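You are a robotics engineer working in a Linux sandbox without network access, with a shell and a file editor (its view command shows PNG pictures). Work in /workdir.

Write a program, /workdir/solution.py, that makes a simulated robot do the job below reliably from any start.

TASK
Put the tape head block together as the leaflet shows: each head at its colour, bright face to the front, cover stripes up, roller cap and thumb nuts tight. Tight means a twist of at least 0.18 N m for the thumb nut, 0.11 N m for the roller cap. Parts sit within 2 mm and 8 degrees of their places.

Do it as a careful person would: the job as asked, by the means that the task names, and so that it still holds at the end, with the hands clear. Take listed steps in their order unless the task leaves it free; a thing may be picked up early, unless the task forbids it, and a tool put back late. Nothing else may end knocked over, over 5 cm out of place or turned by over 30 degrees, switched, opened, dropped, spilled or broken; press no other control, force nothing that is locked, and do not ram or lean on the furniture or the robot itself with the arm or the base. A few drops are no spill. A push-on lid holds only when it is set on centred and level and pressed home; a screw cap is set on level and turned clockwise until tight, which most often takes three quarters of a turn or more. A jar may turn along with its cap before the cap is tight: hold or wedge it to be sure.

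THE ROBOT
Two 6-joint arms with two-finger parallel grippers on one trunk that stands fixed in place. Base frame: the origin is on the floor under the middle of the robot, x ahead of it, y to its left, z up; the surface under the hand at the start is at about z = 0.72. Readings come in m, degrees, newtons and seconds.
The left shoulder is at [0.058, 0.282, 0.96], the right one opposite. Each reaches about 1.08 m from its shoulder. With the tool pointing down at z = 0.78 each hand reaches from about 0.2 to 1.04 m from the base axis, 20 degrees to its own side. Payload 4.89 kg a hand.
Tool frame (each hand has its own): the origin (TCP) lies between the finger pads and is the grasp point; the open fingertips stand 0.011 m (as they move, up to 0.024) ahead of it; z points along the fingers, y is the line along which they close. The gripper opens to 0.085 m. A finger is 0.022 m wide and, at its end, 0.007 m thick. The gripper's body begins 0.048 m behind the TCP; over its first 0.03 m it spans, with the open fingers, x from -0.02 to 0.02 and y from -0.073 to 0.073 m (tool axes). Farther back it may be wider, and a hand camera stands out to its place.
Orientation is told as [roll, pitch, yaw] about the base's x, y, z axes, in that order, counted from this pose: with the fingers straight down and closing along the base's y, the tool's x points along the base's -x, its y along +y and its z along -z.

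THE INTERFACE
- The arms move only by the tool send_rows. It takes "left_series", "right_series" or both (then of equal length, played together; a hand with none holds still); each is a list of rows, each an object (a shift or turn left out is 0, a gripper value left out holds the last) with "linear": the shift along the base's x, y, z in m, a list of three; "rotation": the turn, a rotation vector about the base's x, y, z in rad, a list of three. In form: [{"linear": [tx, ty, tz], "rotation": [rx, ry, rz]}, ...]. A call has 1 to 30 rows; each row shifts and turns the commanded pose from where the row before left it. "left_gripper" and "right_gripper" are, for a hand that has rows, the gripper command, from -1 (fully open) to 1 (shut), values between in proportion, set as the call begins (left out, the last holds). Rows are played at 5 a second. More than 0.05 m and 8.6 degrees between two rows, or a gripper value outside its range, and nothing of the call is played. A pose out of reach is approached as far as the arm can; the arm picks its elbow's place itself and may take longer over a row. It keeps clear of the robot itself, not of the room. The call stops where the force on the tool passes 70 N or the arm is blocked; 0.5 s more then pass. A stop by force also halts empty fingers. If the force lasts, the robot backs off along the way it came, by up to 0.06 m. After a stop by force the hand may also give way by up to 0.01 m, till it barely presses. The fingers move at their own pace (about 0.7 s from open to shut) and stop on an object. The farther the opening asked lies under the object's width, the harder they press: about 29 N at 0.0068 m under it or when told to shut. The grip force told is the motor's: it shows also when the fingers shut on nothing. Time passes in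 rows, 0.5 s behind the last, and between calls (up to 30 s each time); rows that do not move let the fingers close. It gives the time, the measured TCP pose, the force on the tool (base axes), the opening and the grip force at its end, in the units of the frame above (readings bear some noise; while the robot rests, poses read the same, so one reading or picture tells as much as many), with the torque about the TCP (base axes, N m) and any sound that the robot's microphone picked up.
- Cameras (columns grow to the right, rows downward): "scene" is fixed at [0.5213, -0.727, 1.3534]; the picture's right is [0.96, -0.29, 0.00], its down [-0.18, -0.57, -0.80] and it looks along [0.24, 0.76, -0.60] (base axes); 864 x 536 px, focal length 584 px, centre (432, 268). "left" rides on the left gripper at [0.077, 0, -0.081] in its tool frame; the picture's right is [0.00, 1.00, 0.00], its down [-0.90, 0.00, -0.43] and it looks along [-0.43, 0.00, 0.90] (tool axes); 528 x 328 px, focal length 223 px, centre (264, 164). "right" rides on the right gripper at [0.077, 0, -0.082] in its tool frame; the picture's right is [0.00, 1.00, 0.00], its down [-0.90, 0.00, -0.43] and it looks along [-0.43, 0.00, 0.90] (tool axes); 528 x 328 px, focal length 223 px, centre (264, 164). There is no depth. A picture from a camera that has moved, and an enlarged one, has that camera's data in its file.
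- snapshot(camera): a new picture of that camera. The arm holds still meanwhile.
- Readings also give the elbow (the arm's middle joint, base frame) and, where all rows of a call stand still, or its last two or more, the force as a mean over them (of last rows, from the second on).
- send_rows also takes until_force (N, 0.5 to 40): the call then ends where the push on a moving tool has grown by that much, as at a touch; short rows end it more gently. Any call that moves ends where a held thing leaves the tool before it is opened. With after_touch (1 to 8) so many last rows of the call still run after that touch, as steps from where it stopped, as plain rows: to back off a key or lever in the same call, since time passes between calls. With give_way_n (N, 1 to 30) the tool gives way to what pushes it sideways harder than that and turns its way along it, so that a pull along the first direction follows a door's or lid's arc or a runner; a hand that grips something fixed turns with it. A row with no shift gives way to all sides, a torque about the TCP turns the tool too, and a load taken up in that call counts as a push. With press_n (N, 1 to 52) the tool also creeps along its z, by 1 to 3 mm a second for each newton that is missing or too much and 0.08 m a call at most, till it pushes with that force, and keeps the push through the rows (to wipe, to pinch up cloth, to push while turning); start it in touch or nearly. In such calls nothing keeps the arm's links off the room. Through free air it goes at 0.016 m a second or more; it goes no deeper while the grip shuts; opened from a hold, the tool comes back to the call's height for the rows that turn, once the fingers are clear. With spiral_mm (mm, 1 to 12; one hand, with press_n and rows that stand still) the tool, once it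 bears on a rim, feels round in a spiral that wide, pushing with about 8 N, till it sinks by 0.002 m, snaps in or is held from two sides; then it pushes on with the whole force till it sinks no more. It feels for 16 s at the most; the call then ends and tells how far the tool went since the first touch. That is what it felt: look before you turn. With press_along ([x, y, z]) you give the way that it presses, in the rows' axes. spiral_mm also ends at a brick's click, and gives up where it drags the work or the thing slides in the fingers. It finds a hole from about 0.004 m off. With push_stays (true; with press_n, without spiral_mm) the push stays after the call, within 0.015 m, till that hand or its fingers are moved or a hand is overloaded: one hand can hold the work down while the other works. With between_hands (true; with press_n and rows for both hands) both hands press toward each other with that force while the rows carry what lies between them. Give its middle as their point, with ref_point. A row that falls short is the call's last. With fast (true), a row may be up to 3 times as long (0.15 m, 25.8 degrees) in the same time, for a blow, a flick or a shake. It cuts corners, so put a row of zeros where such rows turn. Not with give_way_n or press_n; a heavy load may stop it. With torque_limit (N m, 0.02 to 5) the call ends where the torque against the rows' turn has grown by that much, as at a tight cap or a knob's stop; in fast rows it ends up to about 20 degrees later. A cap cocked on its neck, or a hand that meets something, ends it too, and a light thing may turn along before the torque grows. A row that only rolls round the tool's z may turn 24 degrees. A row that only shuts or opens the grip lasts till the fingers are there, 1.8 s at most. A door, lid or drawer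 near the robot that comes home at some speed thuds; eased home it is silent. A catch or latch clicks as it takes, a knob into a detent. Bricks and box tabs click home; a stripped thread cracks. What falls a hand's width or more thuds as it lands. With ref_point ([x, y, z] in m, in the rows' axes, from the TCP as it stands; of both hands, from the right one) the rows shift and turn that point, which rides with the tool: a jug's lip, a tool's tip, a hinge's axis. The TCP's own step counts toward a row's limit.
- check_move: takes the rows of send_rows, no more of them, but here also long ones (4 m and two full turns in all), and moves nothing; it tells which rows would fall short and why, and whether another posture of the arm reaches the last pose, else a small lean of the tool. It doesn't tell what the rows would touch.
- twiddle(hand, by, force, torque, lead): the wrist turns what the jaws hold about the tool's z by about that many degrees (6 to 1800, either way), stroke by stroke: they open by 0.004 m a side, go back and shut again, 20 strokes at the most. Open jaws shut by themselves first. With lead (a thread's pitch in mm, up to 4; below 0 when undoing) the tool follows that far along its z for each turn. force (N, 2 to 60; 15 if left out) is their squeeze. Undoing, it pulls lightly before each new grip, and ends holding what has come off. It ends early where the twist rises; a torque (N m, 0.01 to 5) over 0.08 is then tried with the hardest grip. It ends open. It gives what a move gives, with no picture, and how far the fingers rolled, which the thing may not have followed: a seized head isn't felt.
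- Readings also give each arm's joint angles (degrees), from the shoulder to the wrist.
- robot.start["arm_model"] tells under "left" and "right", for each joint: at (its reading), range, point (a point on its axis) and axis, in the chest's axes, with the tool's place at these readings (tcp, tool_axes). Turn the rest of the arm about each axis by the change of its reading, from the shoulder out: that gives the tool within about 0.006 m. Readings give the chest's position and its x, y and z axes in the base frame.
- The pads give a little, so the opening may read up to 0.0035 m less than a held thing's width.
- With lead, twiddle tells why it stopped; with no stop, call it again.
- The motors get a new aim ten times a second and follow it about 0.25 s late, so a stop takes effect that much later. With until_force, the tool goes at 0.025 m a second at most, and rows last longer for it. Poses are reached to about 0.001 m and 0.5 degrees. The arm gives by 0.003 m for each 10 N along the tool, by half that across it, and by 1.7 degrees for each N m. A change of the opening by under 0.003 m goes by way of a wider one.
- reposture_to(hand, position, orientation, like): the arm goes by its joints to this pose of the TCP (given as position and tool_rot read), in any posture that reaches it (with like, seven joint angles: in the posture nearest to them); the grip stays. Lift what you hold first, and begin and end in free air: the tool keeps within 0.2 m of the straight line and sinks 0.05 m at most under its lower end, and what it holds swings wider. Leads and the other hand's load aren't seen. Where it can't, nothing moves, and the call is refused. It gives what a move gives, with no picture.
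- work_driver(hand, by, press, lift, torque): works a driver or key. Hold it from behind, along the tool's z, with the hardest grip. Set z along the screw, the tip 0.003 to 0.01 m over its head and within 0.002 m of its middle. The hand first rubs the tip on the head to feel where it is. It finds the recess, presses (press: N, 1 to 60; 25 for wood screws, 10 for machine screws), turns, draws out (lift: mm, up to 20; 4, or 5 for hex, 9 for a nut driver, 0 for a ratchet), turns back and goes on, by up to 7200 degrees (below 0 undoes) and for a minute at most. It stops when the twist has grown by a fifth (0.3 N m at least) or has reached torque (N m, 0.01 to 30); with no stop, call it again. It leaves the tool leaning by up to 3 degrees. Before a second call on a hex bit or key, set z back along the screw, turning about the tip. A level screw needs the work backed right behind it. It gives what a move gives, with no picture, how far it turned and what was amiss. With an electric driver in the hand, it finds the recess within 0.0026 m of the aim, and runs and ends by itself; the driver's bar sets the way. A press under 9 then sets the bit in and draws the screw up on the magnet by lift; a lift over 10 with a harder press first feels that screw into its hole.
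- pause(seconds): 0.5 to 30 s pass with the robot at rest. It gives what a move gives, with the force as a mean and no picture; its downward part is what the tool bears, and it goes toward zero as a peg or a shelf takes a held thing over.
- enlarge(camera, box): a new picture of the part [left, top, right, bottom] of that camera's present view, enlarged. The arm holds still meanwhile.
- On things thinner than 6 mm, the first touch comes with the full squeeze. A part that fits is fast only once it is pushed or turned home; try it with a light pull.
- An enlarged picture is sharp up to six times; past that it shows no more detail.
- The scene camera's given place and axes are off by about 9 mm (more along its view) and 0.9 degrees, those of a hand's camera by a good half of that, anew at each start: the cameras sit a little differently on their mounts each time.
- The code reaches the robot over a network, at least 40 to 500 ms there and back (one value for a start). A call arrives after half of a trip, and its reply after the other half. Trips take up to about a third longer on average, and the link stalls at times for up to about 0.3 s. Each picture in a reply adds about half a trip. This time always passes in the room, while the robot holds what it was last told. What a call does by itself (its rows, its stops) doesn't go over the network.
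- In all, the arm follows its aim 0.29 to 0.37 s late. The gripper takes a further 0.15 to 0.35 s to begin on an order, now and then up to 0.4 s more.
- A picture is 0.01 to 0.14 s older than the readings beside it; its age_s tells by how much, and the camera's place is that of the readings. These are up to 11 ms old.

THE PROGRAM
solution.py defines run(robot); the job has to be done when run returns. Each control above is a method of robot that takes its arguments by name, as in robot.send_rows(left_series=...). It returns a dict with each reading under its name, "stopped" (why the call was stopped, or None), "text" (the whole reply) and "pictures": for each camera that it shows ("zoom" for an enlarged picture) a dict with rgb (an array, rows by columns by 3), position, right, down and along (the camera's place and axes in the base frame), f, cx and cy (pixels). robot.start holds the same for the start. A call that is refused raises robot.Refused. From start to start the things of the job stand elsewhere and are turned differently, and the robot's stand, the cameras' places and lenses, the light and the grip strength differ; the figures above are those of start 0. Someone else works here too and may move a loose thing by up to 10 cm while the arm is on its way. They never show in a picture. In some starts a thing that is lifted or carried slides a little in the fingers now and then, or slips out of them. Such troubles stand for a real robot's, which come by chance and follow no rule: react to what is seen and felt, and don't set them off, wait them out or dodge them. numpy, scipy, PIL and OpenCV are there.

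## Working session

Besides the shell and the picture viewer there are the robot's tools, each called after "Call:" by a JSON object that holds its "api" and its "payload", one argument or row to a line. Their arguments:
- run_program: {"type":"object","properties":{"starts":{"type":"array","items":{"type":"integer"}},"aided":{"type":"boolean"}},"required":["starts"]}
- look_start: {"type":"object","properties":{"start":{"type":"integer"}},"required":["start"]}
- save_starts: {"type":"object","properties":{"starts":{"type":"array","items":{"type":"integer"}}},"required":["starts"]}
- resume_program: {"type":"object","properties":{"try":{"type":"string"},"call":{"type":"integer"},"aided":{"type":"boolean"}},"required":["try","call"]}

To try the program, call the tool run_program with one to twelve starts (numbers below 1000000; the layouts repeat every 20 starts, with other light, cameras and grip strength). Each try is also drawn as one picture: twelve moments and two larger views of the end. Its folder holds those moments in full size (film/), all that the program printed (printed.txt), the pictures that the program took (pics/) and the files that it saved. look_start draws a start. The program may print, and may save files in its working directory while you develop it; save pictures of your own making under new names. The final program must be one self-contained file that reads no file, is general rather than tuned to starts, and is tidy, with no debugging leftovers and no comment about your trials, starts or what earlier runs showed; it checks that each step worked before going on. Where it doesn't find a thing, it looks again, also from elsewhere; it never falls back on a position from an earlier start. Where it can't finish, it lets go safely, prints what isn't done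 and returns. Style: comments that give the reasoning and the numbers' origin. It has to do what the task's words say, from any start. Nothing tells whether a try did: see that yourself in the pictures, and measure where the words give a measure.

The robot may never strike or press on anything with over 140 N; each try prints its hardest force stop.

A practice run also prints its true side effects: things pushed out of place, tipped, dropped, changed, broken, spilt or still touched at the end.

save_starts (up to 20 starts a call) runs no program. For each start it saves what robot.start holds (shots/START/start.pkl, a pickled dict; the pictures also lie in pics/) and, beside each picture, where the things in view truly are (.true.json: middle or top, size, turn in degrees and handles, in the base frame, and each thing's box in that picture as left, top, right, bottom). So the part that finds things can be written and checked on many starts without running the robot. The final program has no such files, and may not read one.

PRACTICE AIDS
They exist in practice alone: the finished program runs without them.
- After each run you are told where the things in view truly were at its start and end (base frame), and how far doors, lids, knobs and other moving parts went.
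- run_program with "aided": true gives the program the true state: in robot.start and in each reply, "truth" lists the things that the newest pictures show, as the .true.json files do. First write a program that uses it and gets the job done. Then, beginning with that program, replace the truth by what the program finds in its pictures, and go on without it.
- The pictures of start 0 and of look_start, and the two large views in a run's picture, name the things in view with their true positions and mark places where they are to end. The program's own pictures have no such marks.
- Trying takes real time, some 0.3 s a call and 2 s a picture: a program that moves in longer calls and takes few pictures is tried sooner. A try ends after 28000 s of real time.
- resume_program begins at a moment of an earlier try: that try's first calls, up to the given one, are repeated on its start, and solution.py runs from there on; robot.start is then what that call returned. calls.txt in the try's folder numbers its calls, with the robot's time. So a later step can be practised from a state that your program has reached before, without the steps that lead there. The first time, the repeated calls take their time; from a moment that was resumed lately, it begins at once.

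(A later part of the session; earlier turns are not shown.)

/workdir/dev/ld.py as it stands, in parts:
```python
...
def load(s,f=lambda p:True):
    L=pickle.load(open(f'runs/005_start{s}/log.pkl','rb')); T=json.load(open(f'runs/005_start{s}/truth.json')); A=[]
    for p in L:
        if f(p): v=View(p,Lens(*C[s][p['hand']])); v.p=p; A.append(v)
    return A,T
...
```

```bash
cd /workdir && ls -la . src dev runs && cat src/a_models.py
```

```text
.:
total 40
drwxr-xr-x  8 agent agent 4096 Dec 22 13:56 .
drwxr-xr-x 22 root  root  4096 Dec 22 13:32 ..
drwxr-xr-x  2 agent agent 4096 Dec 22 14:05 dev
drwxr-xr-x  2 agent agent 4096 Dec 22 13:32 pics
drwxr-xr-x 14 agent agent 4096 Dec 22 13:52 runs
drwxr-xr-x 22 agent agent 4096 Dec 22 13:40 shots
-rw-r--r--  1 agent agent 4881 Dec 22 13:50 solution.py
drwxr-xr-x  2 agent agent 4096 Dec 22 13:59 src
drwxr-xr-x  3 agent agent 4096 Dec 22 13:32 start0

dev:
total 80
drwxr-xr-x 2 agent agent  4096 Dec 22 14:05 .
drwxr-xr-x 8 agent agent  4096 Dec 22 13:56 ..
-rw-r--r-- 1 agent agent  1201 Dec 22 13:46 ba0.py
-rw-r--r-- 1 agent agent  1490 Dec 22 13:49 ba1.py
-rw-r--r-- 1 agent agent  2839 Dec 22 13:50 base.py
-rw-r--r-- 1 agent agent   229 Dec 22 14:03 cache.py
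-rw-r--r-- 1 agent agent   756 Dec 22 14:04 ld.py
-rw-r--r-- 1 agent agent  3704 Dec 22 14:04 lens005.pkl
-rw-r--r-- 1 agent agent  2415 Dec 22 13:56 meas.py
-rw-r--r-- 1 agent agent   616 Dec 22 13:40 mont.py
-rw-r--r-- 1 agent agent   252 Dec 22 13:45 show.py
-rw-r--r-- 1 agent agent  1143 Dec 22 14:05 t_survey.py
-rw-r--r-- 1 agent agent  2058 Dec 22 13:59 t_vis.py
-rw-r--r-- 1 agent agent  1700 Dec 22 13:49 tri.py
-rw-r--r-- 1 agent agent 19319 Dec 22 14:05 vis.py
-rw-r--r-- 1 agent agent  3089 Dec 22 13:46 vis0.py

runs:
total 56
drwxr-xr-x 14 agent agent 4096 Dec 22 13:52 .
drwxr-xr-x  8 agent agent 4096 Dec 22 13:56 ..
drwxr-xr-x  4 agent agent 4096 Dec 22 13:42 002_start19
drwxr-xr-x  4 agent agent 4096 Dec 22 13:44 003_start19
drwxr-xr-x  4 agent agent 4096 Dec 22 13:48 004_start19
drwxr-xr-x  4 agent agent 4096 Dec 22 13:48 004_start7
drwxr-xr-x  4 agent agent 4096 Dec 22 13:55 005_start11
drwxr-xr-x  4 agent agent 4096 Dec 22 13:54 005_start16
drwxr-xr-x  4 agent agent 4096 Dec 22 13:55 005_start17
drwxr-xr-x  4 agent agent 4096 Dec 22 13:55 005_start18
drwxr-xr-x  4 agent agent 4096 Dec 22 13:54 005_start21
drwxr-xr-x  4 agent agent 4096 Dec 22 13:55 005_start32
drwxr-xr-x  4 agent agent 4096 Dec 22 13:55 005_start5
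drwxr-xr-x  4 agent agent 4096 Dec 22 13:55 005_start7

src:
total 32
drwxr-xr-x 2 agent agent  4096 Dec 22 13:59 .
drwxr-xr-x 8 agent agent  4096 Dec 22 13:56 ..
-rw-r--r-- 1 agent agent  4858 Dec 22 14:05 a_models.py
-rw-r--r-- 1 agent agent 14461 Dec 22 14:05 b_vision.py
"""Puts the tape head block together in the order of its leaflet.

Both hand cameras survey the table and are calibrated on the plate's printed labels. Things
are found by their edges, because the metal parts look anything from dark to blinding white.
Each part is looked at again from close by, gripped, measured in the fingers, lowered by feel
and checked in its seat; what went wrong is taken up again from a fresh look.

Lengths are in mm and angles in degrees; only the robot's own calls use m and rad.
"""
import copy
from dataclasses import dataclass, field
from functools import cached_property

import cv2
import numpy as np
from scipy.spatial.transform import Rotation

# ------------------------------------------------------------------------------------------
# Shapes. A model is an array of edge points, each with the edge's direction (n x 6), in the
# thing's own frame: origin in the middle of its foot. A pose is (x, y, z of the foot, yaw).
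# All sizes were measured in calibrated close-up pictures of the parts.
# ------------------------------------------------------------------------------------------

TABLE = 720.0               # from the task
BOARD = TABLE + 10.0        # top of the wooden parts boards
RAILS = BOARD + 12.0        # the cover waits on two rails; the boards' pegs are as high
DECK = TABLE + 28.0         # top of the head plate
UP = np.array([0.0, 0.0, 1.0])


def turn_z(yaw):
    c, s = np.cos(np.radians(yaw)), np.sin(np.radians(yaw))
    return np.array([[c, -s, 0.0], [s, c, 0.0], [0.0, 0.0, 1.0]])


def turn_y(angle):
    c, s = np.cos(np.radians(angle)), np.sin(np.radians(angle))
    return np.array([[c, 0.0, s], [0.0, 1.0, 0.0], [-s, 0.0, c]])


def wrap(angle, period=360.0):
    return (angle + period / 2) % period - period / 2


def apart(a, b):
    """Distance between two places, seen from above."""
    return float(np.hypot(a[0] - b[0], a[1] - b[1]))


def line(a, b, n):
    """Edge points between two corners, keeping off the corners themselves."""
    a, b = np.array(a, float), np.array(b, float)
    share = (np.arange(n)[:, None] + 1.0) / (n + 1.0)
    return np.hstack([a + share * (b - a), np.tile((b - a) / np.linalg.norm(b - a), (n, 1))])


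def rectangle(x, y, z, length, width, step):
    corners = [(x + i * length / 2, y + j * width / 2, z)
               for i, j in ((-1, -1), (1, -1), (1, 1), (-1, 1))]
    return np.vstack([line(corners[k - 1], corners[k], int((width, length)[k % 2] / step))
                      for k in range(4)])


def ring(radius, z, n, x=0.0, y=0.0, span=(0.0, 360.0), squash=1.0):
    a = np.radians(span[0] + (np.arange(n) + 0.5) / n * (span[1] - span[0]))
    along = np.c_[-np.sin(a), squash * np.cos(a), np.zeros(n)]
    return np.c_[x + radius * np.cos(a), y + squash * radius * np.sin(a), np.full(n, z),
                 along / np.linalg.norm(along, axis=1, keepdims=True)]


def placed(model, pose):
    """A model's points and directions in the base frame."""
    turn = turn_z(pose[3])
    return model[:, :3] @ turn.T + pose[:3], model[:, 3:] @ turn.T


LABELS = np.vstack([rectangle(x, 52, 0, 38, 13, 2.0) for x in (-46, 0, 46)])
PLATE = np.vstack([LABELS[::2], rectangle(0, 0, 0, 299, 129, 6.0)])
HEAD_TOP = np.vstack([rectangle(0, 3.7, 26.2, 23.4, 14, 1.6),
                      ring(11.8, 26.2, 18, y=-3.1, span=(190, 350), squash=0.665)])
COVER_TOP = np.vstack([rectangle(0, 0, 4, 207.6, 41.6, 5.0),
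                       ring(3.8, 4, 16, x=-88), ring(3.8, 4, 16, x=88)])


@dataclass(frozen=True, eq=False)
class Kind:
    name: str
    width: float            # between the fingers
    height: float
    bare: float             # height of the part that stays below the fingertips
    top: np.ndarray         # edges of its top face
    period: float = 0.0     # turn after which it looks the same; 0 for a round part
    tint: str = ""          # colour that tells it from parts of a like outline
    twist: float = 0.0      # N m that the task asks of a threaded part


ERASE = Kind("erase head", 24, 26.2, 10, HEAD_TOP, 360, "grey")
RECORD = Kind("record head", 24, 26.2, 10, HEAD_TOP, 360, "red")
PLAY = Kind("playback head", 24, 26.2, 10, HEAD_TOP, 360, "blue")
GUIDE = Kind("guide roller", 21, 22, 5, np.vstack([ring(11.6, 22, 32), ring(4.3, 22, 24)]))
PINCH = Kind("pinch roller", 32, 18, 4,
             np.vstack([ring(15.8, 17.6, 16), ring(8, 18, 28), ring(5.35, 18, 24)]))
CAP = Kind("roller cap", 26, 14, 5, np.vstack([ring(10.3, 14, 40), ring(12.5, 12, 12)]),
           tint="red", twist=0.11)
PILLAR = Kind("spacer pillar", 16, 32, 15, np.vstack([ring(8, 32, 28), ring(4.4, 32, 24)]))
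COVER = Kind("head cover", 42, 4, -4, COVER_TOP, 180)
NUT = Kind("thumb nut", 26, 14, 3, np.vstack([ring(11.87, 14, 31), ring(3.8, 14, 24)]),
           twist=0.18)
KINDS = (ERASE, RECORD, PLAY, GUIDE, PINCH, CAP, PILLAR, COVER, NUT)
```

```bash
cd /workdir && cat src/b_vision.py
```

```text
# ------------------------------------------------------------------------------------------
# Pictures
# ------------------------------------------------------------------------------------------

@dataclass
class Lens:
    """What is learnt about one hand camera."""
    offset: np.ndarray      # its given place less the place that the tool's reading implies
    # True mount against the given one: shift (3), turn (3), and focal length in per cent.
    error: np.ndarray = field(default_factory=lambda: np.zeros(7))
    white: np.ndarray = field(default_factory=lambda: np.ones(3))


class View:
    """One picture with the geometry of the camera that took it."""

    def __init__(self, picture, lens):
        self.lens = lens
        self.rgb = cv2.GaussianBlur(np.asarray(picture["rgb"], np.float32), (0, 0), 0.8)
        self.size = np.array(self.rgb.shape[1::-1])
        self.f = picture["f"]
        # Array indices count pixel centres, the camera's data count pixel corners.
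        self.middle = np.array([picture["cx"], picture["cy"]]) - 0.5
        axes = np.column_stack([picture[k] for k in ("right", "down", "along")])
        self.given_axes = Rotation.from_matrix(axes).as_matrix()
        self.given_place = 1000 * np.asarray(picture["position"]) - lens.offset

    @cached_property
    def slopes(self):
        return [cv2.Sobel(self.rgb, -1, i, 1 - i, scale=1 / 8) for i in (1, 0)]

    @cached_property
    def hues(self):
        """The same view with the brightness divided out, so that shadows have no edges."""
        other = copy.copy(self)
        other.__dict__.pop("slopes", None)
        other.rgb = 400 * (self.rgb + 4) / (self.rgb + 4).sum(2, keepdims=True)
        return other

    def camera(self):
        error = self.lens.error
        return (self.given_place + self.given_axes @ error[:3],
                self.given_axes @ cv2.Rodrigues(np.radians(error[3:6]))[0],
                self.f * (1 + error[6] / 100))

    @property
    def place(self):
        return self.camera()[0]

    def project(self, points):
        place, axes, f = self.camera()
        seen = (points - place) @ axes
        return self.middle + f * seen[..., :2] / np.maximum(seen[..., 2:], 1.0)

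    def on_level(self, pixels, z):
        """Where the rays through these pixels meet the height z."""
        place, axes, f = self.camera()
        rays = np.c_[(np.asarray(pixels) - self.middle) / f, np.ones(len(pixels))] @ axes.T
        return place + rays * (z - place[2]) / np.minimum(rays[:, 2:], -0.2)

    def shows(self, pixels, margin=3):
        return np.all((pixels >= margin) & (pixels < self.size - 1 - margin), axis=-1)

    def pixel_size(self, point):
        place, axes, f = self.camera()
        return max(float((point[:3] - place) @ axes[:, 2]), 1.0) / f

    def colour(self, points):
        """Median colour at these points, with the camera's colour cast taken out."""
        return np.median(sample(self.rgb, self.project(points)[None])[0], 0) / self.lens.white


def sample(image, pixels):
    pixels = pixels.astype(np.float32)
    return cv2.remap(image, pixels[..., 0], pixels[..., 1], cv2.INTER_CUBIC,
                     borderMode=cv2.BORDER_REPLICATE)


def search(view, model, foot, yaws, cell, around=None, span=0.0, count=3):
    """Rough poses at which a flat model's edges run the way the picture's edges do.

    The picture is redrawn as seen from above at the model's height. Edge directions are
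    compared as doubled angles, so it does not matter which side of an edge is the brighter.
    """
    level = foot + np.median(model[:, 2])
    corners = view.on_level(view.size * [[0, 0], [1, 0], [0, 1], [1, 1]], level)[:, :2]
    low, high = corners.min(0), corners.max(0)
    radius = np.hypot(model[:, 0], model[:, 1]).max()
    if around is not None:
        low = np.maximum(low, around[:2] - span - radius)
        high = np.minimum(high, around[:2] + span + radius)
    if np.any(high - low < 8 * cell):
        return []
    x, y = np.meshgrid(np.arange(low[0], high[0], cell), np.arange(low[1], high[1], cell))
    pixels = view.project(np.dstack([x, y, np.full_like(x, level)]))
    shrink = cell / view.pixel_size(np.r_[(low + high) / 2, level])
    plan = sample(cv2.GaussianBlur(view.rgb, (0, 0), min(0.4 * shrink, 5.0)), pixels)
    gx, gy = (cv2.Sobel(plan, -1, i, 1 - i, scale=1 / 8) for i in (1, 0))
    xx, yy, xy = (gx * gx).sum(2), (gy * gy).sum(2), (gx * gy).sum(2)
    # Slopes under about 5 grey levels a cell are grain, wood figure or soft shadow.
    weight = view.shows(pixels) / (xx + yy + 5.0 ** 2)
    fields = ((xx - yy) * weight, 2 * xy * weight)

    half = int(radius / cell) + 2
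    best, best_yaw = np.full(x.shape, -1.0, np.float32), np.zeros(x.shape)
    for yaw in yaws:
        points, along = placed(model, np.array([0, 0, 0, yaw]))
        column, row = (np.rint(points[:, :2] / cell).astype(int) + half).T
        doubled = 2 * np.arctan2(along[:, 0], -along[:, 1])
        score = 0
        for image, share in zip(fields, (np.cos(doubled), np.sin(doubled))):
            kernel = np.zeros((2 * half + 1, 2 * half + 1), np.float32)
            np.add.at(kernel, (row, column), share / len(model))
            score = score + cv2.filter2D(image, -1, kernel, borderType=cv2.BORDER_CONSTANT)
        best_yaw[score > best] = yaw
        best = np.maximum(best, score)
    if around is not None:
        best[np.hypot(x - around[0], y - around[1]) > span] = -1
    poses = []
    while len(poses) < count and best.max() > 0.3:
        at = np.unravel_index(best.argmax(), best.shape)
        poses.append(np.array([x[at], y[at], foot, best_yaw[at]]))
        best[np.hypot(x - x[at], y - y[at]) < 10] = -1
    return poses


def find_edges(view, points, along, reach):
    """For each model point, the strongest like-running edge within reach (pixels).

    Returns the edges' pixels, their normals, which were found, and which are in the picture.
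    """
    pixels = view.project(points)
    tangent = view.project(points + 0.1 * along) - pixels
    tangent /= np.linalg.norm(tangent, axis=1, keepdims=True) + 1e-9
    normal = tangent[:, ::-1] * [1, -1]
    steps = np.arange(-int(2 * reach) - 1, int(2 * reach) + 2) / 2
    across = pixels[:, None] + steps[:, None] * normal[:, None]
    gx, gy = (sample(slope, across) for slope in view.slopes)
    strength, askew = (np.linalg.norm(gx * d[:, :1, None] + gy * d[:, 1:, None], axis=2)
                       for d in (normal, tangent))
    before, here, after = strength[:, :-2], strength[:, 1:-1], strength[:, 2:]
    # A peak of the slope, above the grain (3 grey levels a pixel), within 35 degrees.
    peak = (here >= before) & (here > after) & (here > 3) & (askew[:, 1:-1] < 0.7 * here)
    merit = peak * np.sqrt(here) * np.exp(-0.5 * (steps[1:-1] / reach) ** 2)
    at = np.arange(len(points)), merit.argmax(1)
    bend = np.minimum(before[at] - 2 * here[at] + after[at], -1e-6)
    shift = steps[1:-1][at[1]] + 0.25 * (before[at] - after[at]) / bend
    inside = view.shows(pixels)
    return pixels + shift[:, None] * normal, normal, peak[at] & inside, inside


def align(views, shape, values, slack, reaches):
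    """Adjusts values so that shape(values, view) lies on the pictures' edges.

    slack is how far each value may be expected to be from its first guess (0: fixed), reaches
    are the ever smaller search distances in mm. Returns the values and the share of the
    model's points that have an edge within the last of them.
    """
    first, values = np.array(values, float), np.array(values, float)
    free = np.flatnonzero(slack)
    # Edges are good to about 0.3 pixels, which sets the weight of the first guess.
    pull = np.diag((0.3 / np.asarray(slack, float)[free]) ** 2)

    def observe(reach):
        for view in views:
            points, along = shape(values, view)
            reach_px = max(reach / view.pixel_size(points.mean(0)), 0.9)
            yield (view, reach_px) + find_edges(view, points, along, reach_px)

    def misses(trial):
        return np.concatenate([((view.project(shape(trial, view)[0]) - edge) * normal).sum(1)[found]
                               for view, _, edge, normal, found, _ in seen])

    for reach in reaches[:-1]:
        seen = list(observe(reach))
        scale = np.concatenate([np.full(s[4].sum(), max(s[1] / 3, 0.4)) for s in seen])
        miss = misses(values)
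        slope = np.column_stack([(misses(values + 0.01 * np.eye(len(values))[i]) - miss) / 0.01
                                 for i in free])
        step = np.zeros(len(free))
        for _ in range(4):      # Cauchy weights: stray edges count for little
            weighted = slope.T / (1 + ((miss + slope @ step) / scale) ** 2)
            step = -np.linalg.solve(weighted @ slope + pull,
                                    weighted @ miss + pull @ (values - first)[free])
        values[free] += step
    return values, float(np.mean(np.concatenate([s[4] for s in observe(reaches[-1])])))


def tint_of(colour):
    """Names a colour by its ratios, which outlast dim light and a good deal of glare."""
    red, green, blue = np.log(np.maximum(colour, 1e-3))
    if blue - red > 0.2:
        return "blue"
    if red - green > 0.2 and red - green > 1.5 * (green - blue):
        return "red"
    return "brass" if green - blue > 0.45 else "grey"


@dataclass(eq=False)
class Part:
    """A loose part as it was last seen. A lying one has its axis along its yaw."""
    kind: Kind
    pose: np.ndarray
    lying: bool = False
    quality: float = 0.0

    @property
    def height(self):
        return self.kind.width if self.lying else self.kind.height

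    @property
    def centre(self):
        return self.pose[:3] + UP * self.height / 2


def lying_outline(kind, pose, eye):
    """Edges of a cylinder on its side: two contour lines and the near halves of its rims."""
    radius, half = kind.width / 2, kind.height / 2
    towards = (eye - pose[:3] - UP * radius) @ turn_z(pose[3])
    facing = np.arctan2(towards[2], towards[1])
    graze = np.arccos(min(radius / np.hypot(towards[1], towards[2]), 1.0))
    edges = []
    for side in (-1, 1):
        y, z = radius * np.cos(facing + side * graze), radius * np.sin(facing + side * graze)
        edges.append(line((-half, y, radius + z), (half, y, radius + z), 16))
        rim = ring(radius, side * half, 12, y=radius, span=np.degrees(facing) + np.array([-65, 65]))
        edges.append(rim[:, [2, 0, 1, 5, 3, 4]])
    return np.vstack(edges)


def refine(views, part, rise=0.0):
    """Fits a part from a rough pose; rise is the doubt about the height it stands at."""
    def shape(pose, view):
        model = lying_outline(part.kind, pose, view.place) if part.lying else part.kind.top
        return placed(model, pose)

    slack = (10, 10, rise, 20 if part.lying or part.kind.period else 0)
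    pose, quality = align([v.hues if part.lying else v for v in views], shape, part.pose, slack,
                          (2.0, 1.2, 0.7, 0.5, 0.35))
    return Part(part.kind, pose, part.lying, quality)


def right_colour(view, part):
    if part.lying:
        patch = rectangle(0, 0, part.height - 2, 0.7 * part.kind.height, 9, 1.0)
        return tint_of(view.colour(placed(patch, part.pose)[0])) == "brass"
    patch = ring(4.0, part.height, 24, y=4.5)
    return part.kind.tint in ("", tint_of(view.colour(placed(patch, part.pose)[0])))


def fluted(view, part):
    """A nut's rim waves by 0.25 mm, 18 times round; a guide roller's, of like size, is plain."""
    rim = placed(ring(11.8, part.height, 180), part.pose)
    edges, _, found, _ = find_edges(view, *rim, 0.8 / view.pixel_size(part.centre))
    radii = np.hypot(*(view.on_level(edges, rim[0][0, 2]) - part.pose[:3])[:, :2].T)
    return abs(np.fft.rfft(found * (radii - np.median(radii)))[18]) / 90 > 0.1


def detect(view, kind, feet, lying=False, around=None, span=0.0):
    """All likely parts of one kind in a picture, the best first."""
    if lying:
        model = rectangle(0, 0, 0.6 * kind.width, kind.height, 1.08 * kind.width, 1.5)
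        yaws = np.arange(0, 180, 10)
    else:
        model = kind.top
        yaws = np.arange(0, kind.period or 1, 2 if kind is COVER else 10)
    cell = 1.5 if kind is COVER else 0.8 if around is None or lying else 0.5
    parts = [refine([view], Part(kind, pose, lying)) for foot in feet
             for pose in search(view.hues if lying else view, model, foot, yaws, cell, around, span)]
    # A fit to the small rest of a thing at the picture's border says little.
    parts = [p for p in parts if right_colour(view, p)
             and view.shows(view.project(placed(model, p.pose)[0])).mean() > 0.75]
    return sorted(parts, key=lambda p: -p.quality)


def fit_plate(view, pose, reach):
    """The plate's pose from a guess; the flat, sharply printed labels have the last word."""
    slack = (30, 30, 0, 20)
    if reach > 3:
        pose, _ = align([view], lambda p, _: placed(PLATE, p), pose, slack, (reach, 4, 3, 2))
    return align([view], lambda p, _: placed(LABELS, p), pose, slack, (1.5, 1.0, 0.6, 0.4))


def find_plate(view):
    """The plate's pose and the quality of the fit, without any guess."""
    fits = [fit_plate(view, pose + [0, 0, 0, flip], 6) for flip in (0, 180)
            for pose in search(view, PLATE, DECK, np.arange(0, 360, 2), 2.5, count=2)]
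    return max(fits, key=lambda fit: fit[1], default=(None, 0.0))


def calibrate(views, plate):
    """Fits a camera's mount together with the plate's pose, from views on all sides."""
    lens = views[0].lens

    def shape_of(model):
        def shape(values, _):
            lens.error = values[4:]
            return placed(model, values[:4])
        return shape

    # The task gives about 5 mm and 0.5 degrees for a hand camera's mount.
    slack = (30, 30, 0, 10, 5, 5, 8, 0.5, 0.5, 0.5, 0.1)
    values, _ = align(views, shape_of(PLATE), np.r_[plate, lens.error], slack,
                      (14, 12, 10, 8, 6, 4, 3, 2, 2))
    values, quality = align(views, shape_of(LABELS), values, slack, (1.5, 1.0, 0.6, 0.6, 0.5))
    lens.error = values[4:]
    # The plate is plain aluminium: its bare front half shows the camera's colour cast.
    bare = placed(rectangle(-30, -20, 0, 120, 20, 4.0), values[:4])[0]
    colours = np.array([view.colour(bare) * lens.white for view in views])
    lens.white = np.median(colours / colours.mean(1, keepdims=True), 0)
    return values[:4], quality
```

```bash
cd /workdir && cat dev/base.py dev/ld.py dev/mont.py dev/show.py; cat solution.py | head -150
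```

```text
import numpy as np, pickle, time, json
from scipy.spatial.transform import Rotation as Rot
R0=np.diag([-1.,1.,-1.])
def rpy(r,p,y): return Rot.from_euler('xyz',[r,p,y],degrees=True).as_matrix()@R0
class Bot:
    def __init__(s,robot):
        s.r=robot; s.last=dict(robot.start); s.log=[]; s.aim={h:s.pose(h) for h in ('left','right')}
    def pose(s,h):
        return np.array(s.last[h+'_position'],float), rpy(*s.last[h+'_tool_rot'])
    def call(s,name,**k):
        t=time.time()
        r=getattr(s.r,name)(**k)
        s.last.update({a:b for a,b in r.items() if a!='pictures'})
        s.dt=time.time()-t
        x=[l for l in r['text'].split('\n') if not l.startswith(('left_','right_','time_s','chest','taken','left joints','right joints')) and 'of its own' not in l]
        if x: s.out('   >>',x)
        return r
    def rows(s,h,p,R,step=0.045,turn=8.):
        p0,Ra=s.aim[h]; s.aim[h]=(np.array(p,float),R)
        d=np.array(p)-p0; w=Rot.from_matrix(R@Ra.T).as_rotvec()
        n=int(max(1,np.ceil(np.linalg.norm(d)/step),np.ceil(np.degrees(np.linalg.norm(w))/turn)))
        return [{'linear':(d/n).tolist(),'rotation':(w/n).tolist()}]*n
    def move(s,h,p,R,grip=None,step=0.045,still=0,**k):
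        rows=s.rows(h,p,R,step)+[{'linear':[0,0,0]}]*still
        if grip is not None: k[h+'_gripper']=grip
        while rows:
            r=s.call('send_rows',**{h+'_series':rows[:30]},**k); rows=rows[30:]
            if r['stopped']: s.aim[h]=s.pose(h); break
        q,Q=s.pose(h)
        s.out(h,'move',np.round(p,4),'err',np.round((q-p)*1000,1),np.round(np.degrees(Rot.from_matrix(Q@R.T).as_rotvec()),2),'F',r[h+'_ft_force'],'M',r[h+'_moment'],'open',r[h+'_opening'],r[h+'_grip_force'],'stop',r['stopped'],'t',r['time_s'],'real %.1f'%s.dt,list(r.get('pictures',{})))
        return r
    def shot(s,h,box=None,tag=''):
        r=s.call('snapshot',camera=h) if box is None else s.call('enlarge',camera=h,box=[float(b) for b in box])
        pic=dict(list(r['pictures'].values())[0]); pic['hand']=h; pic['tag']=tag
        if h!='scene': pic['tcp'],pic['R']=s.pose(h)
        pic['truth']=r.get('truth'); pic['box']=box
        s.log.append(pic); s.out('shot',len(s.log)-1,h,tag,box,pic['f'],pic['cx'],pic['cy'],pic['rgb'].shape,'real %.1f'%s.dt)
        return pic
    def zoom_at(s,h,P,z,tag=''):
        p,R=s.pose(h)
        c=p+R@np.array([0.077,0,-0.081]); ax=R@np.array([[0,1,0],[-0.9028,0,-0.43],[-0.43,0,0.9028]]).T
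        v=ax.T@(np.array(P)-c); u=264+222.9*v[0]/v[2]; w=164+222.9*v[1]/v[2]
        hw,hh=264/z,164/z
        u=np.clip(u,hw,528-hw); w=np.clip(w,hh,328-hh)
        return s.shot(h,[round(u-hw),round(w-hh),round(u+hw),round(w+hh)],tag)
    def out(s,*a): print(*a,file=open('trace.txt','a'))
    def save(s):
        for p in s.log: p['truth']=None
        pickle.dump(s.log,open('log.pkl','wb'))
import sys,time,json,pickle; sys.path.insert(0,'dev')
from vis import *
from mont import mont
np.set_printoptions(suppress=True,precision=2,linewidth=170)
C=pickle.load(open('dev/lens005.pkl','rb')); S=(5,7,16,17,11,18,21,32)
def load(s,f=lambda p:True):
    L=pickle.load(open(f'runs/005_start{s}/log.pkl','rb')); T=json.load(open(f'runs/005_start{s}/truth.json')); A=[]
    for p in L:
        if f(p): v=View(p,Lens(*C[s][p['hand']])); v.p=p; A.append(v)
    return A,T
def draw(v,pts,z=2,im=None,col=(0,255,0)):
    if im is None: im=cv2.resize(v.rgb[:,:,::-1],None,fx=z,fy=z,interpolation=cv2.INTER_CUBIC).clip(0,255).astype(np.uint8)
    for u in v.project(pts): cv2.circle(im,tuple(np.rint((u+.5)*z-.5).astype(int).tolist()),1,col,-1)
    return im
import sys,cv2,numpy as np
def mont(files,out,cols,scale=1.0):
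    ims=[cv2.imread(f) if isinstance(f,str) else f for f in files]
    ims=[cv2.resize(i,None,fx=scale,fy=scale,interpolation=cv2.INTER_AREA if scale<1 else cv2.INTER_CUBIC) for i in ims]
    h=max(i.shape[0] for i in ims);w=max(i.shape[1] for i in ims)
    rows=(len(ims)+cols-1)//cols
    M=np.zeros((rows*h,cols*w,3),np.uint8)
    for k,i in enumerate(ims):
        M[k//cols*h:k//cols*h+i.shape[0],k%cols*w:k%cols*w+i.shape[1]]=i
    cv2.imwrite(out,M)
if __name__=='__main__':
    mont(sys.argv[4:],sys.argv[1],int(sys.argv[2]),float(sys.argv[3]))
import sys,pickle,cv2,numpy as np
sys.path.insert(0,'/workdir/dev')
from mont import mont
L=pickle.load(open(sys.argv[1]+'/log.pkl','rb'))
mont([L[int(i)]['rgb'][:,:,::-1].copy() for i in sys.argv[4:]],'/tmp/a.png',int(sys.argv[2]),float(sys.argv[3]))
import numpy as np, pickle, time, json
from scipy.spatial.transform import Rotation as Rot
R0=np.diag([-1.,1.,-1.])
def rpy(r,p,y): return Rot.from_euler('xyz',[r,p,y],degrees=True).as_matrix()@R0
class Bot:
    def __init__(s,robot):
        s.r=robot; s.last=dict(robot.start); s.log=[]; s.aim={h:s.pose(h) for h in ('left','right')}
    def pose(s,h):
        return np.array(s.last[h+'_position'],float), rpy(*s.last[h+'_tool_rot'])
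    def call(s,name,**k):
        t=time.time()
        r=getattr(s.r,name)(**k)
        s.last.update({a:b for a,b in r.items() if a!='pictures'})
        s.dt=time.time()-t
        x=[l for l in r['text'].split('\n') if not l.startswith(('left_','right_','time_s','chest','taken','left joints','right joints')) and 'of its own' not in l]
        if x: s.out('   >>',x)
        return r
    def rows(s,h,p,R,step=0.045,turn=8.):
        p0,Ra=s.aim[h]; s.aim[h]=(np.array(p,float),R)
        d=np.array(p)-p0; w=Rot.from_matrix(R@Ra.T).as_rotvec()
        n=int(max(1,np.ceil(np.linalg.norm(d)/step),np.ceil(np.degrees(np.linalg.norm(w))/turn)))
        return [{'linear':(d/n).tolist(),'rotation':(w/n).tolist()}]*n
    def move(s,h,p,R,grip=None,step=0.045,still=0,**k):
        rows=s.rows(h,p,R,step)+[{'linear':[0,0,0]}]*still
        if grip is not None: k[h+'_gripper']=grip
        while rows:
            r=s.call('send_rows',**{h+'_series':rows[:30]},**k); rows=rows[30:]
            if r['stopped']: s.aim[h]=s.pose(h); break
        q,Q=s.pose(h)
        s.out(h,'move',np.round(p,4),'err',np.round((q-p)*1000,1),np.round(np.degrees(Rot.from_matrix(Q@R.T).as_rotvec()),2),'F',r[h+'_ft_force'],'M',r[h+'_moment'],'open',r[h+'_opening'],r[h+'_grip_force'],'stop',r['stopped'],'t',r['time_s'],'real %.1f'%s.dt,list(r.get('pictures',{})))
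        return r
    def shot(s,h,box=None,tag=''):
        r=s.call('snapshot',camera=h) if box is None else s.call('enlarge',camera=h,box=[float(b) for b in box])
        pic=dict(list(r['pictures'].values())[0]); pic['hand']=h; pic['tag']=tag
        if h!='scene': pic['tcp'],pic['R']=s.pose(h)
        pic['truth']=r.get('truth'); pic['box']=box
        s.log.append(pic); s.out('shot',len(s.log)-1,h,tag,box,pic['f'],pic['cx'],pic['cy'],pic['rgb'].shape,'real %.1f'%s.dt)
        return pic
    def zoom_at(s,h,P,z,tag=''):
        p,R=s.pose(h)
        c=p+R@np.array([0.077,0,-0.081]); ax=R@np.array([[0,1,0],[-0.9028,0,-0.43],[-0.43,0,0.9028]]).T
        v=ax.T@(np.array(P)-c); u=264+222.9*v[0]/v[2]; w=164+222.9*v[1]/v[2]
        hw,hh=264/z,164/z
        u=np.clip(u,hw,528-hw); w=np.clip(w,hh,328-hh)
        return s.shot(h,[round(u-hw),round(w-hh),round(u+hw),round(w+hh)],tag)
    def out(s,*a): print(*a,file=open('trace.txt','a'))
    def save(s):
        for p in s.log: p['truth']=None
        pickle.dump(s.log,open('log.pkl','wb'))
def run(robot):
    b=Bot(robot)
    T=robot.start['truth']; extra={}
    t=[t for t in T if t['name']=='head plate'][0]
    pl=np.array(t['centre']); pl[2]=0.748; Y=t['yaw']
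    W=lambda x,y,z:pl+Rot.from_euler('z',Y,degrees=True).apply([x,y,z])/1000
    def look(h,P,d,yaw,tilt,zs,tag,side=0):
        R=rpy(0,25.5-tilt,yaw); ax=R@[-0.43,0,0.9028]
        tcp=P-d*ax-R@[0.077,side,-0.081]
        assert tcp[2]>0.825,tcp
        b.move(h,tcp,R,still=2)
        for z in zs: b.zoom_at(h,P,z,tag)
    try:
        for h,sg in (('right',-1),('left',1)):
            for x in (0.84,0.60):
                b.move(h,[x,sg*0.30,1.03],rpy(0,0,0),still=2)
                p=b.shot(h,None,'wide')
                for q in p['truth']: extra[(q['name'],tuple(q['centre']))]=q
                for u in (65,252):
                    for v in (0,105): b.shot(h,[u,v,u+211,v+131],'survey')
            b.move(h,[0.55,sg*0.42,1.0],rpy(0,0,0))
        json.dump(list(extra.values()),open('truth.json','w'))
        for h,sg in (('left',1),('right',-1)):
            b.move(h,[0.70,0,1.03],rpy(0,0,0),still=2)
            b.shot(h,[99,0,429,205],'find')
            C=W(0,30,0)
            look(h,C,0.26,0,5,[1.6],'plate')
            look(h,C,0.21,0,42,[1.6],'plate')
            look(h,C,0.19,sg*80,25.5,[1.6],'plate',0.06)
            look(h,C,0.19,0,25.5,[1.6],'plate',-0.06)
            look(h,C,0.19,-sg*100,25.5,[1.6],'plate',-0.06)
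            b.move(h,pl+[0,0,0.13],rpy(0,0,0))
            for q in extra.values():
                n=q['name']
                if n not in (('erase head','record head','playback head','guide roller','pinch roller') if sg>0 else ('thumb nut','roller cap','spacer pillar','head cover')): continue
                P=np.array(q['centre']); yaw=0
                if n=='head cover': yaw=80
                b.move(h,[P[0],P[1],0.835],rpy(0,0,yaw),still=2)
                b.zoom_at(h,P,4 if n!='head cover' else 1.15,n); b.log[-1]['thing']=q
            b.move(h,[0.55,sg*0.42,1.0],rpy(0,0,0))
    finally:
        b.save()
```

View /workdir/start0/pics/000_scene.png

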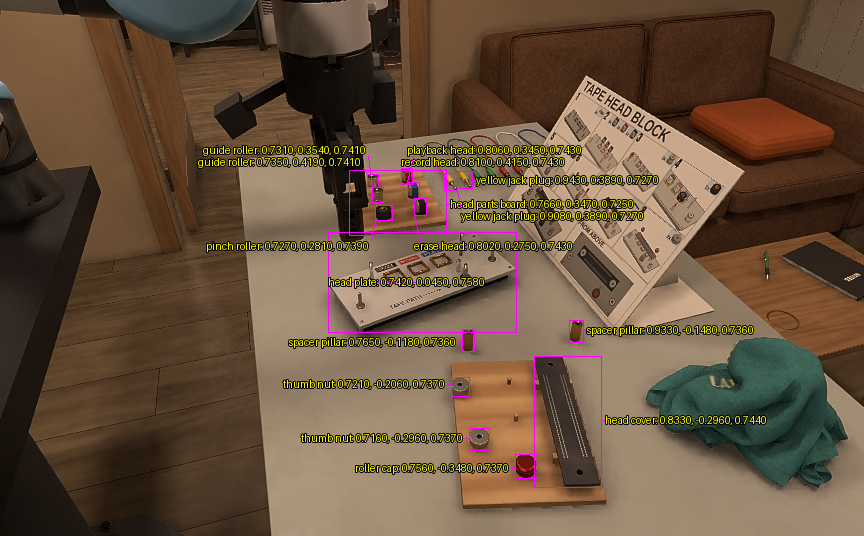

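```bash
cd /workdir && ls shots/0 shots/0/pics; python - <<'E'
import json,glob
import numpy as np
for s in range(20):
    T={}
    for f in glob.glob(f'shots/{s}/pics/*.true.json'):
        d=json.load(open(f))
        d=d['things'] if isinstance(d,dict) and 'things' in d else d
        for t in d: T[(t['name'],tuple(t.get('centre',t.get('top',[0,0,0]))))]=t
    if s==0: print(list(T.values())[:3])
    o=[]
    for (n,c),t in sorted(T.items()):
        k=''.join(w[:2] for w in n.split())
        o.append(f"{k}({c[0]*1000:.0f},{c[1]*1000:.0f}"+(f",{t.get('yaw',0):.0f})" if ('head' in n or 'board' in n or 'leaf' in n or t.get('tilt',0)>30) else ')'))
    print(s,' '.join(o))
E
```

```text
shots/0:
pics
start.pkl

shots/0/pics:
000_left.json
000_left.png
000_left.true.json
000_right.json
000_right.png
000_right.true.json
000_scene.json
000_scene.png
000_scene.true.json
[{'name': 'head plate', 'centre': [0.742, 0.045, 0.758], 'size': [0.3, 0.13, 0.076], 'yaw': 13.0, 'tilt': 0, 'foot_top_z': [0.72, 0.796], 'box': [0, 0, 190, 221]}, {'name': 'erase head', 'centre': [0.802, 0.275, 0.743], 'size': [0.024, 0.022, 0.027], 'yaw': -93.0, 'tilt': 0, 'foot_top_z': [0.73, 0.757], 'box': [260, 158, 276, 178]}, {'name': 'record head', 'centre': [0.81, 0.415, 0.743], 'size': [0.024, 0.022, 0.027], 'yaw': -93.0, 'tilt': 0, 'foot_top_z': [0.73, 0.757], 'box': [344, 163, 367, 183]}]
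0 erhe(802,275,-93) guro(731,354) guro(735,419) heco(833,-296,-105) hepabo(766,347,-93) hepl(742,45,13) piro(727,281) plhe(806,345,-93) rehe(810,415,-93) roca(756,-348) sppi(765,-118) sppi(933,-148) thnu(716,-296) thnu(721,-206) yejapl(908,389,180) yejapl(943,389,180)
1 erhe(714,210,-4) guro(648,309) guro(653,374) heco(723,-333,-90) hepabo(667,-333,-90) hepabo(682,301,-95) hepl(715,4,-92) piro(639,223) plhe(722,298,-95) rehe(716,349,-64) roca(662,-383) sppi(580,-119) sppi(790,-301) thnu(593,-309) thnu(609,-363) yejapl(808,339,180)
2 erhe(804,395,100) guro(745,459) guro(745,524) heco(828,-165,-92) hepabo(772,-163,-92) hepl(689,131,-90) piro(744,386) plhe(820,453,-91) rehe(820,523,-91) roca(764,-233) sppi(780,-313) sppi(916,-56) thnu(696,-128) thnu(697,-208)
3 erhe(828,270,-90) guro(753,345) guro(753,410) heco(844,-260,-90) hepabo(788,-260,-90) hepabo(788,340,-90) hepl(754,109,15) piro(753,272) plhe(828,340,-90) rehe(828,410,-90) roca(792,-320) sppi(875,-70) sppi(897,-356) thnu(730,-290) thnu(741,-220) yejapl(908,389,180)
4 erhe(866,339,-89) guro(790,413) guro(799,465) heco(894,-210,-90) hepabo(825,409,-89) hepabo(838,-210,-90) hepl(769,84,140) piro(791,340) plhe(865,409,-89) rehe(864,479,-89) roca(833,-280) sppi(724,-316) sppi(945,-196) thnu(780,-240) thnu(786,-184)
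5 erhe(910,163,-96) guro(843,246) guro(864,323) heco(924,-363,-90) hepabo(868,-363,-90) hepl(766,-113,11) piro(836,173) plhe(909,246,176) rehe(910,306,85) roca(863,-433) sppi(841,-504,-3) sppi(1008,-413) thnu(811,-303) thnu(814,-409)
6 erhe(754,203,-54) guro(696,297) guro(700,362) heco(794,-310,-90) hepabo(731,290,-94) hepabo(738,-310,-90) hepl(727,41,173) piro(691,224) plhe(771,287,-94) rehe(755,339,-118) roca(733,-380) sppi(629,-100) sppi(645,-431) thnu(661,-265) thnu(680,-340) yejapl(858,339,180)
7 erhe(785,235,-86) guro(700,369) guro(705,304) heco(771,-326,-91) hepabo(740,302,-86) hepl(721,76,-177) piro(710,231) plhe(768,306,142) rehe(775,374,-86) roca(693,-393) sppi(602,-63) sppi(702,-240) thnu(656,-354) thnu(658,-284) yejapl(858,339,180) yejapl(893,339,180)
8 erhe(926,172,-163) guro(840,322) guro(845,257) heco(929,-357,-94) hepabo(873,-353,-94) hepabo(880,255,-85) hepl(758,-40,-139) piro(851,185) plhe(920,258,-85) rehe(897,324,-136) roca(861,-412) sppi(810,-473) sppi(990,-38) thnu(813,-378) thnu(819,-308)
9 erhe(798,312,-103) guro(746,417) guro(757,466) heco(844,-210,-90) hepabo(775,390,-103) hepl(777,87,-156) piro(712,351) plhe(814,381,-103) rehe(830,449,-103) roca(775,-279) sppi(671,-111) sppi(803,-378) thnu(730,-240) thnu(730,-170) yejapl(908,439,180) yejapl(943,439,180)
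10 erhe(809,288,-97) guro(744,372) guro(747,417) heco(835,-256,-101) hepabo(778,363,-97) hepabo(780,-245,-101) hepl(752,78,-20) piro(733,283) plhe(818,358,-97) rehe(827,427,-97) roca(761,-312) sppi(639,-195) sppi(944,-32) thnu(717,-263) thnu(731,-194)
11 erhe(817,196,-92) guro(745,274) guro(748,339) heco(834,-368,-93) hepabo(778,-365,-93) hepabo(780,268,-92) hepl(759,-126,-178) piro(748,186) plhe(827,254,50) rehe(823,336,-92) roca(769,-434) sppi(658,-322) sppi(702,-255) thnu(718,-392) thnu(724,-340)
12 erhe(834,262,-88) guro(755,400) guro(756,335) heco(827,-266,-90) hepabo(771,-266,-90) hepabo(792,331,-88) hepl(732,67,-166) piro(758,262) plhe(832,332,-88) rehe(830,402,-88) roca(767,-336) sppi(652,-340) sppi(933,-255) thnu(713,-296) thnu(713,-226) yejapl(908,389,180)
13 erhe(814,289,-133) guro(757,351) guro(757,416) heco(844,-260,-90) hepabo(788,-260,-90) hepabo(792,346,-90) hepl(723,48,-63) piro(756,278) plhe(830,359,83) rehe(832,416,-90) roca(783,-330) sppi(682,-164) sppi(786,-396) tebat-(1074,-360) thnu(730,-276) thnu(730,-220)
14 erhe(878,320,-90) guro(784,412) guro(803,460) heco(884,-201,-80) hepabo(829,-210,-80) hepabo(838,390,-90) hepl(743,104,-160) piro(803,322) plhe(878,390,-90) rehe(860,443,-49) roca(818,-293) sppi(696,-219) sppi(948,23) thnu(765,-181) thnu(777,-250)
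15 erhe(768,215,-88) guro(688,351) guro(690,287) heco(779,-316,-99) hepabo(723,-308,-99) hepabo(725,283,-88) hepl(747,58,-170) piro(693,214) plhe(766,285,-88) rehe(767,373,-89) roca(703,-358) sppi(636,-89) sppi(853,-287) thnu(661,-329) thnu(672,-259) yejapl(858,339,180)
16 erhe(773,215,-94) guro(690,290) guro(707,360) heco(791,-325,-93) hepabo(735,-323,-93) hepabo(737,288,-94) hepl(745,-14,-76) piro(705,209) plhe(777,285,-94) rehe(782,355,-94) roca(726,-392) sppi(618,-57) sppi(626,-426,-93) thnu(675,-350) thnu(679,-280) yejapl(858,339,180)
17 erhe(695,268,-95) guro(643,347) guro(645,393) heco(737,-257,-85) hepabo(660,341,-95) hepabo(681,-262,-85) hepl(764,41,76) piro(620,276) plhe(700,337,-95) rehe(706,407,-95) roca(682,-332) sppi(535,-301) sppi(671,-408,3) thnu(620,-226) thnu(626,-296)
18 erhe(915,164,-98) guro(850,249) guro(881,324) heco(938,-370,-97) hepabo(882,-363,-97) hepabo(884,239,-98) hepl(756,3,-170) piro(840,177) plhe(924,234,-98) rehe(926,315,108) roca(869,-432) sppi(995,-151) sppi(1004,-61) thnu(812,-328) thnu(821,-386) yejapl(1008,289,180)
19 erhe(875,313,54) guro(793,398) guro(809,464) heco(896,-215,-91) hepabo(840,-214,-91) hepabo(844,393,-90) hepl(730,104,-170) piro(809,326) plhe(884,393,-90) rehe(875,452,-153) roca(834,-284) sppi(721,-297) sppi(956,-73) thnu(782,-244) thnu(782,-174) yejapl(958,439,180)
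```

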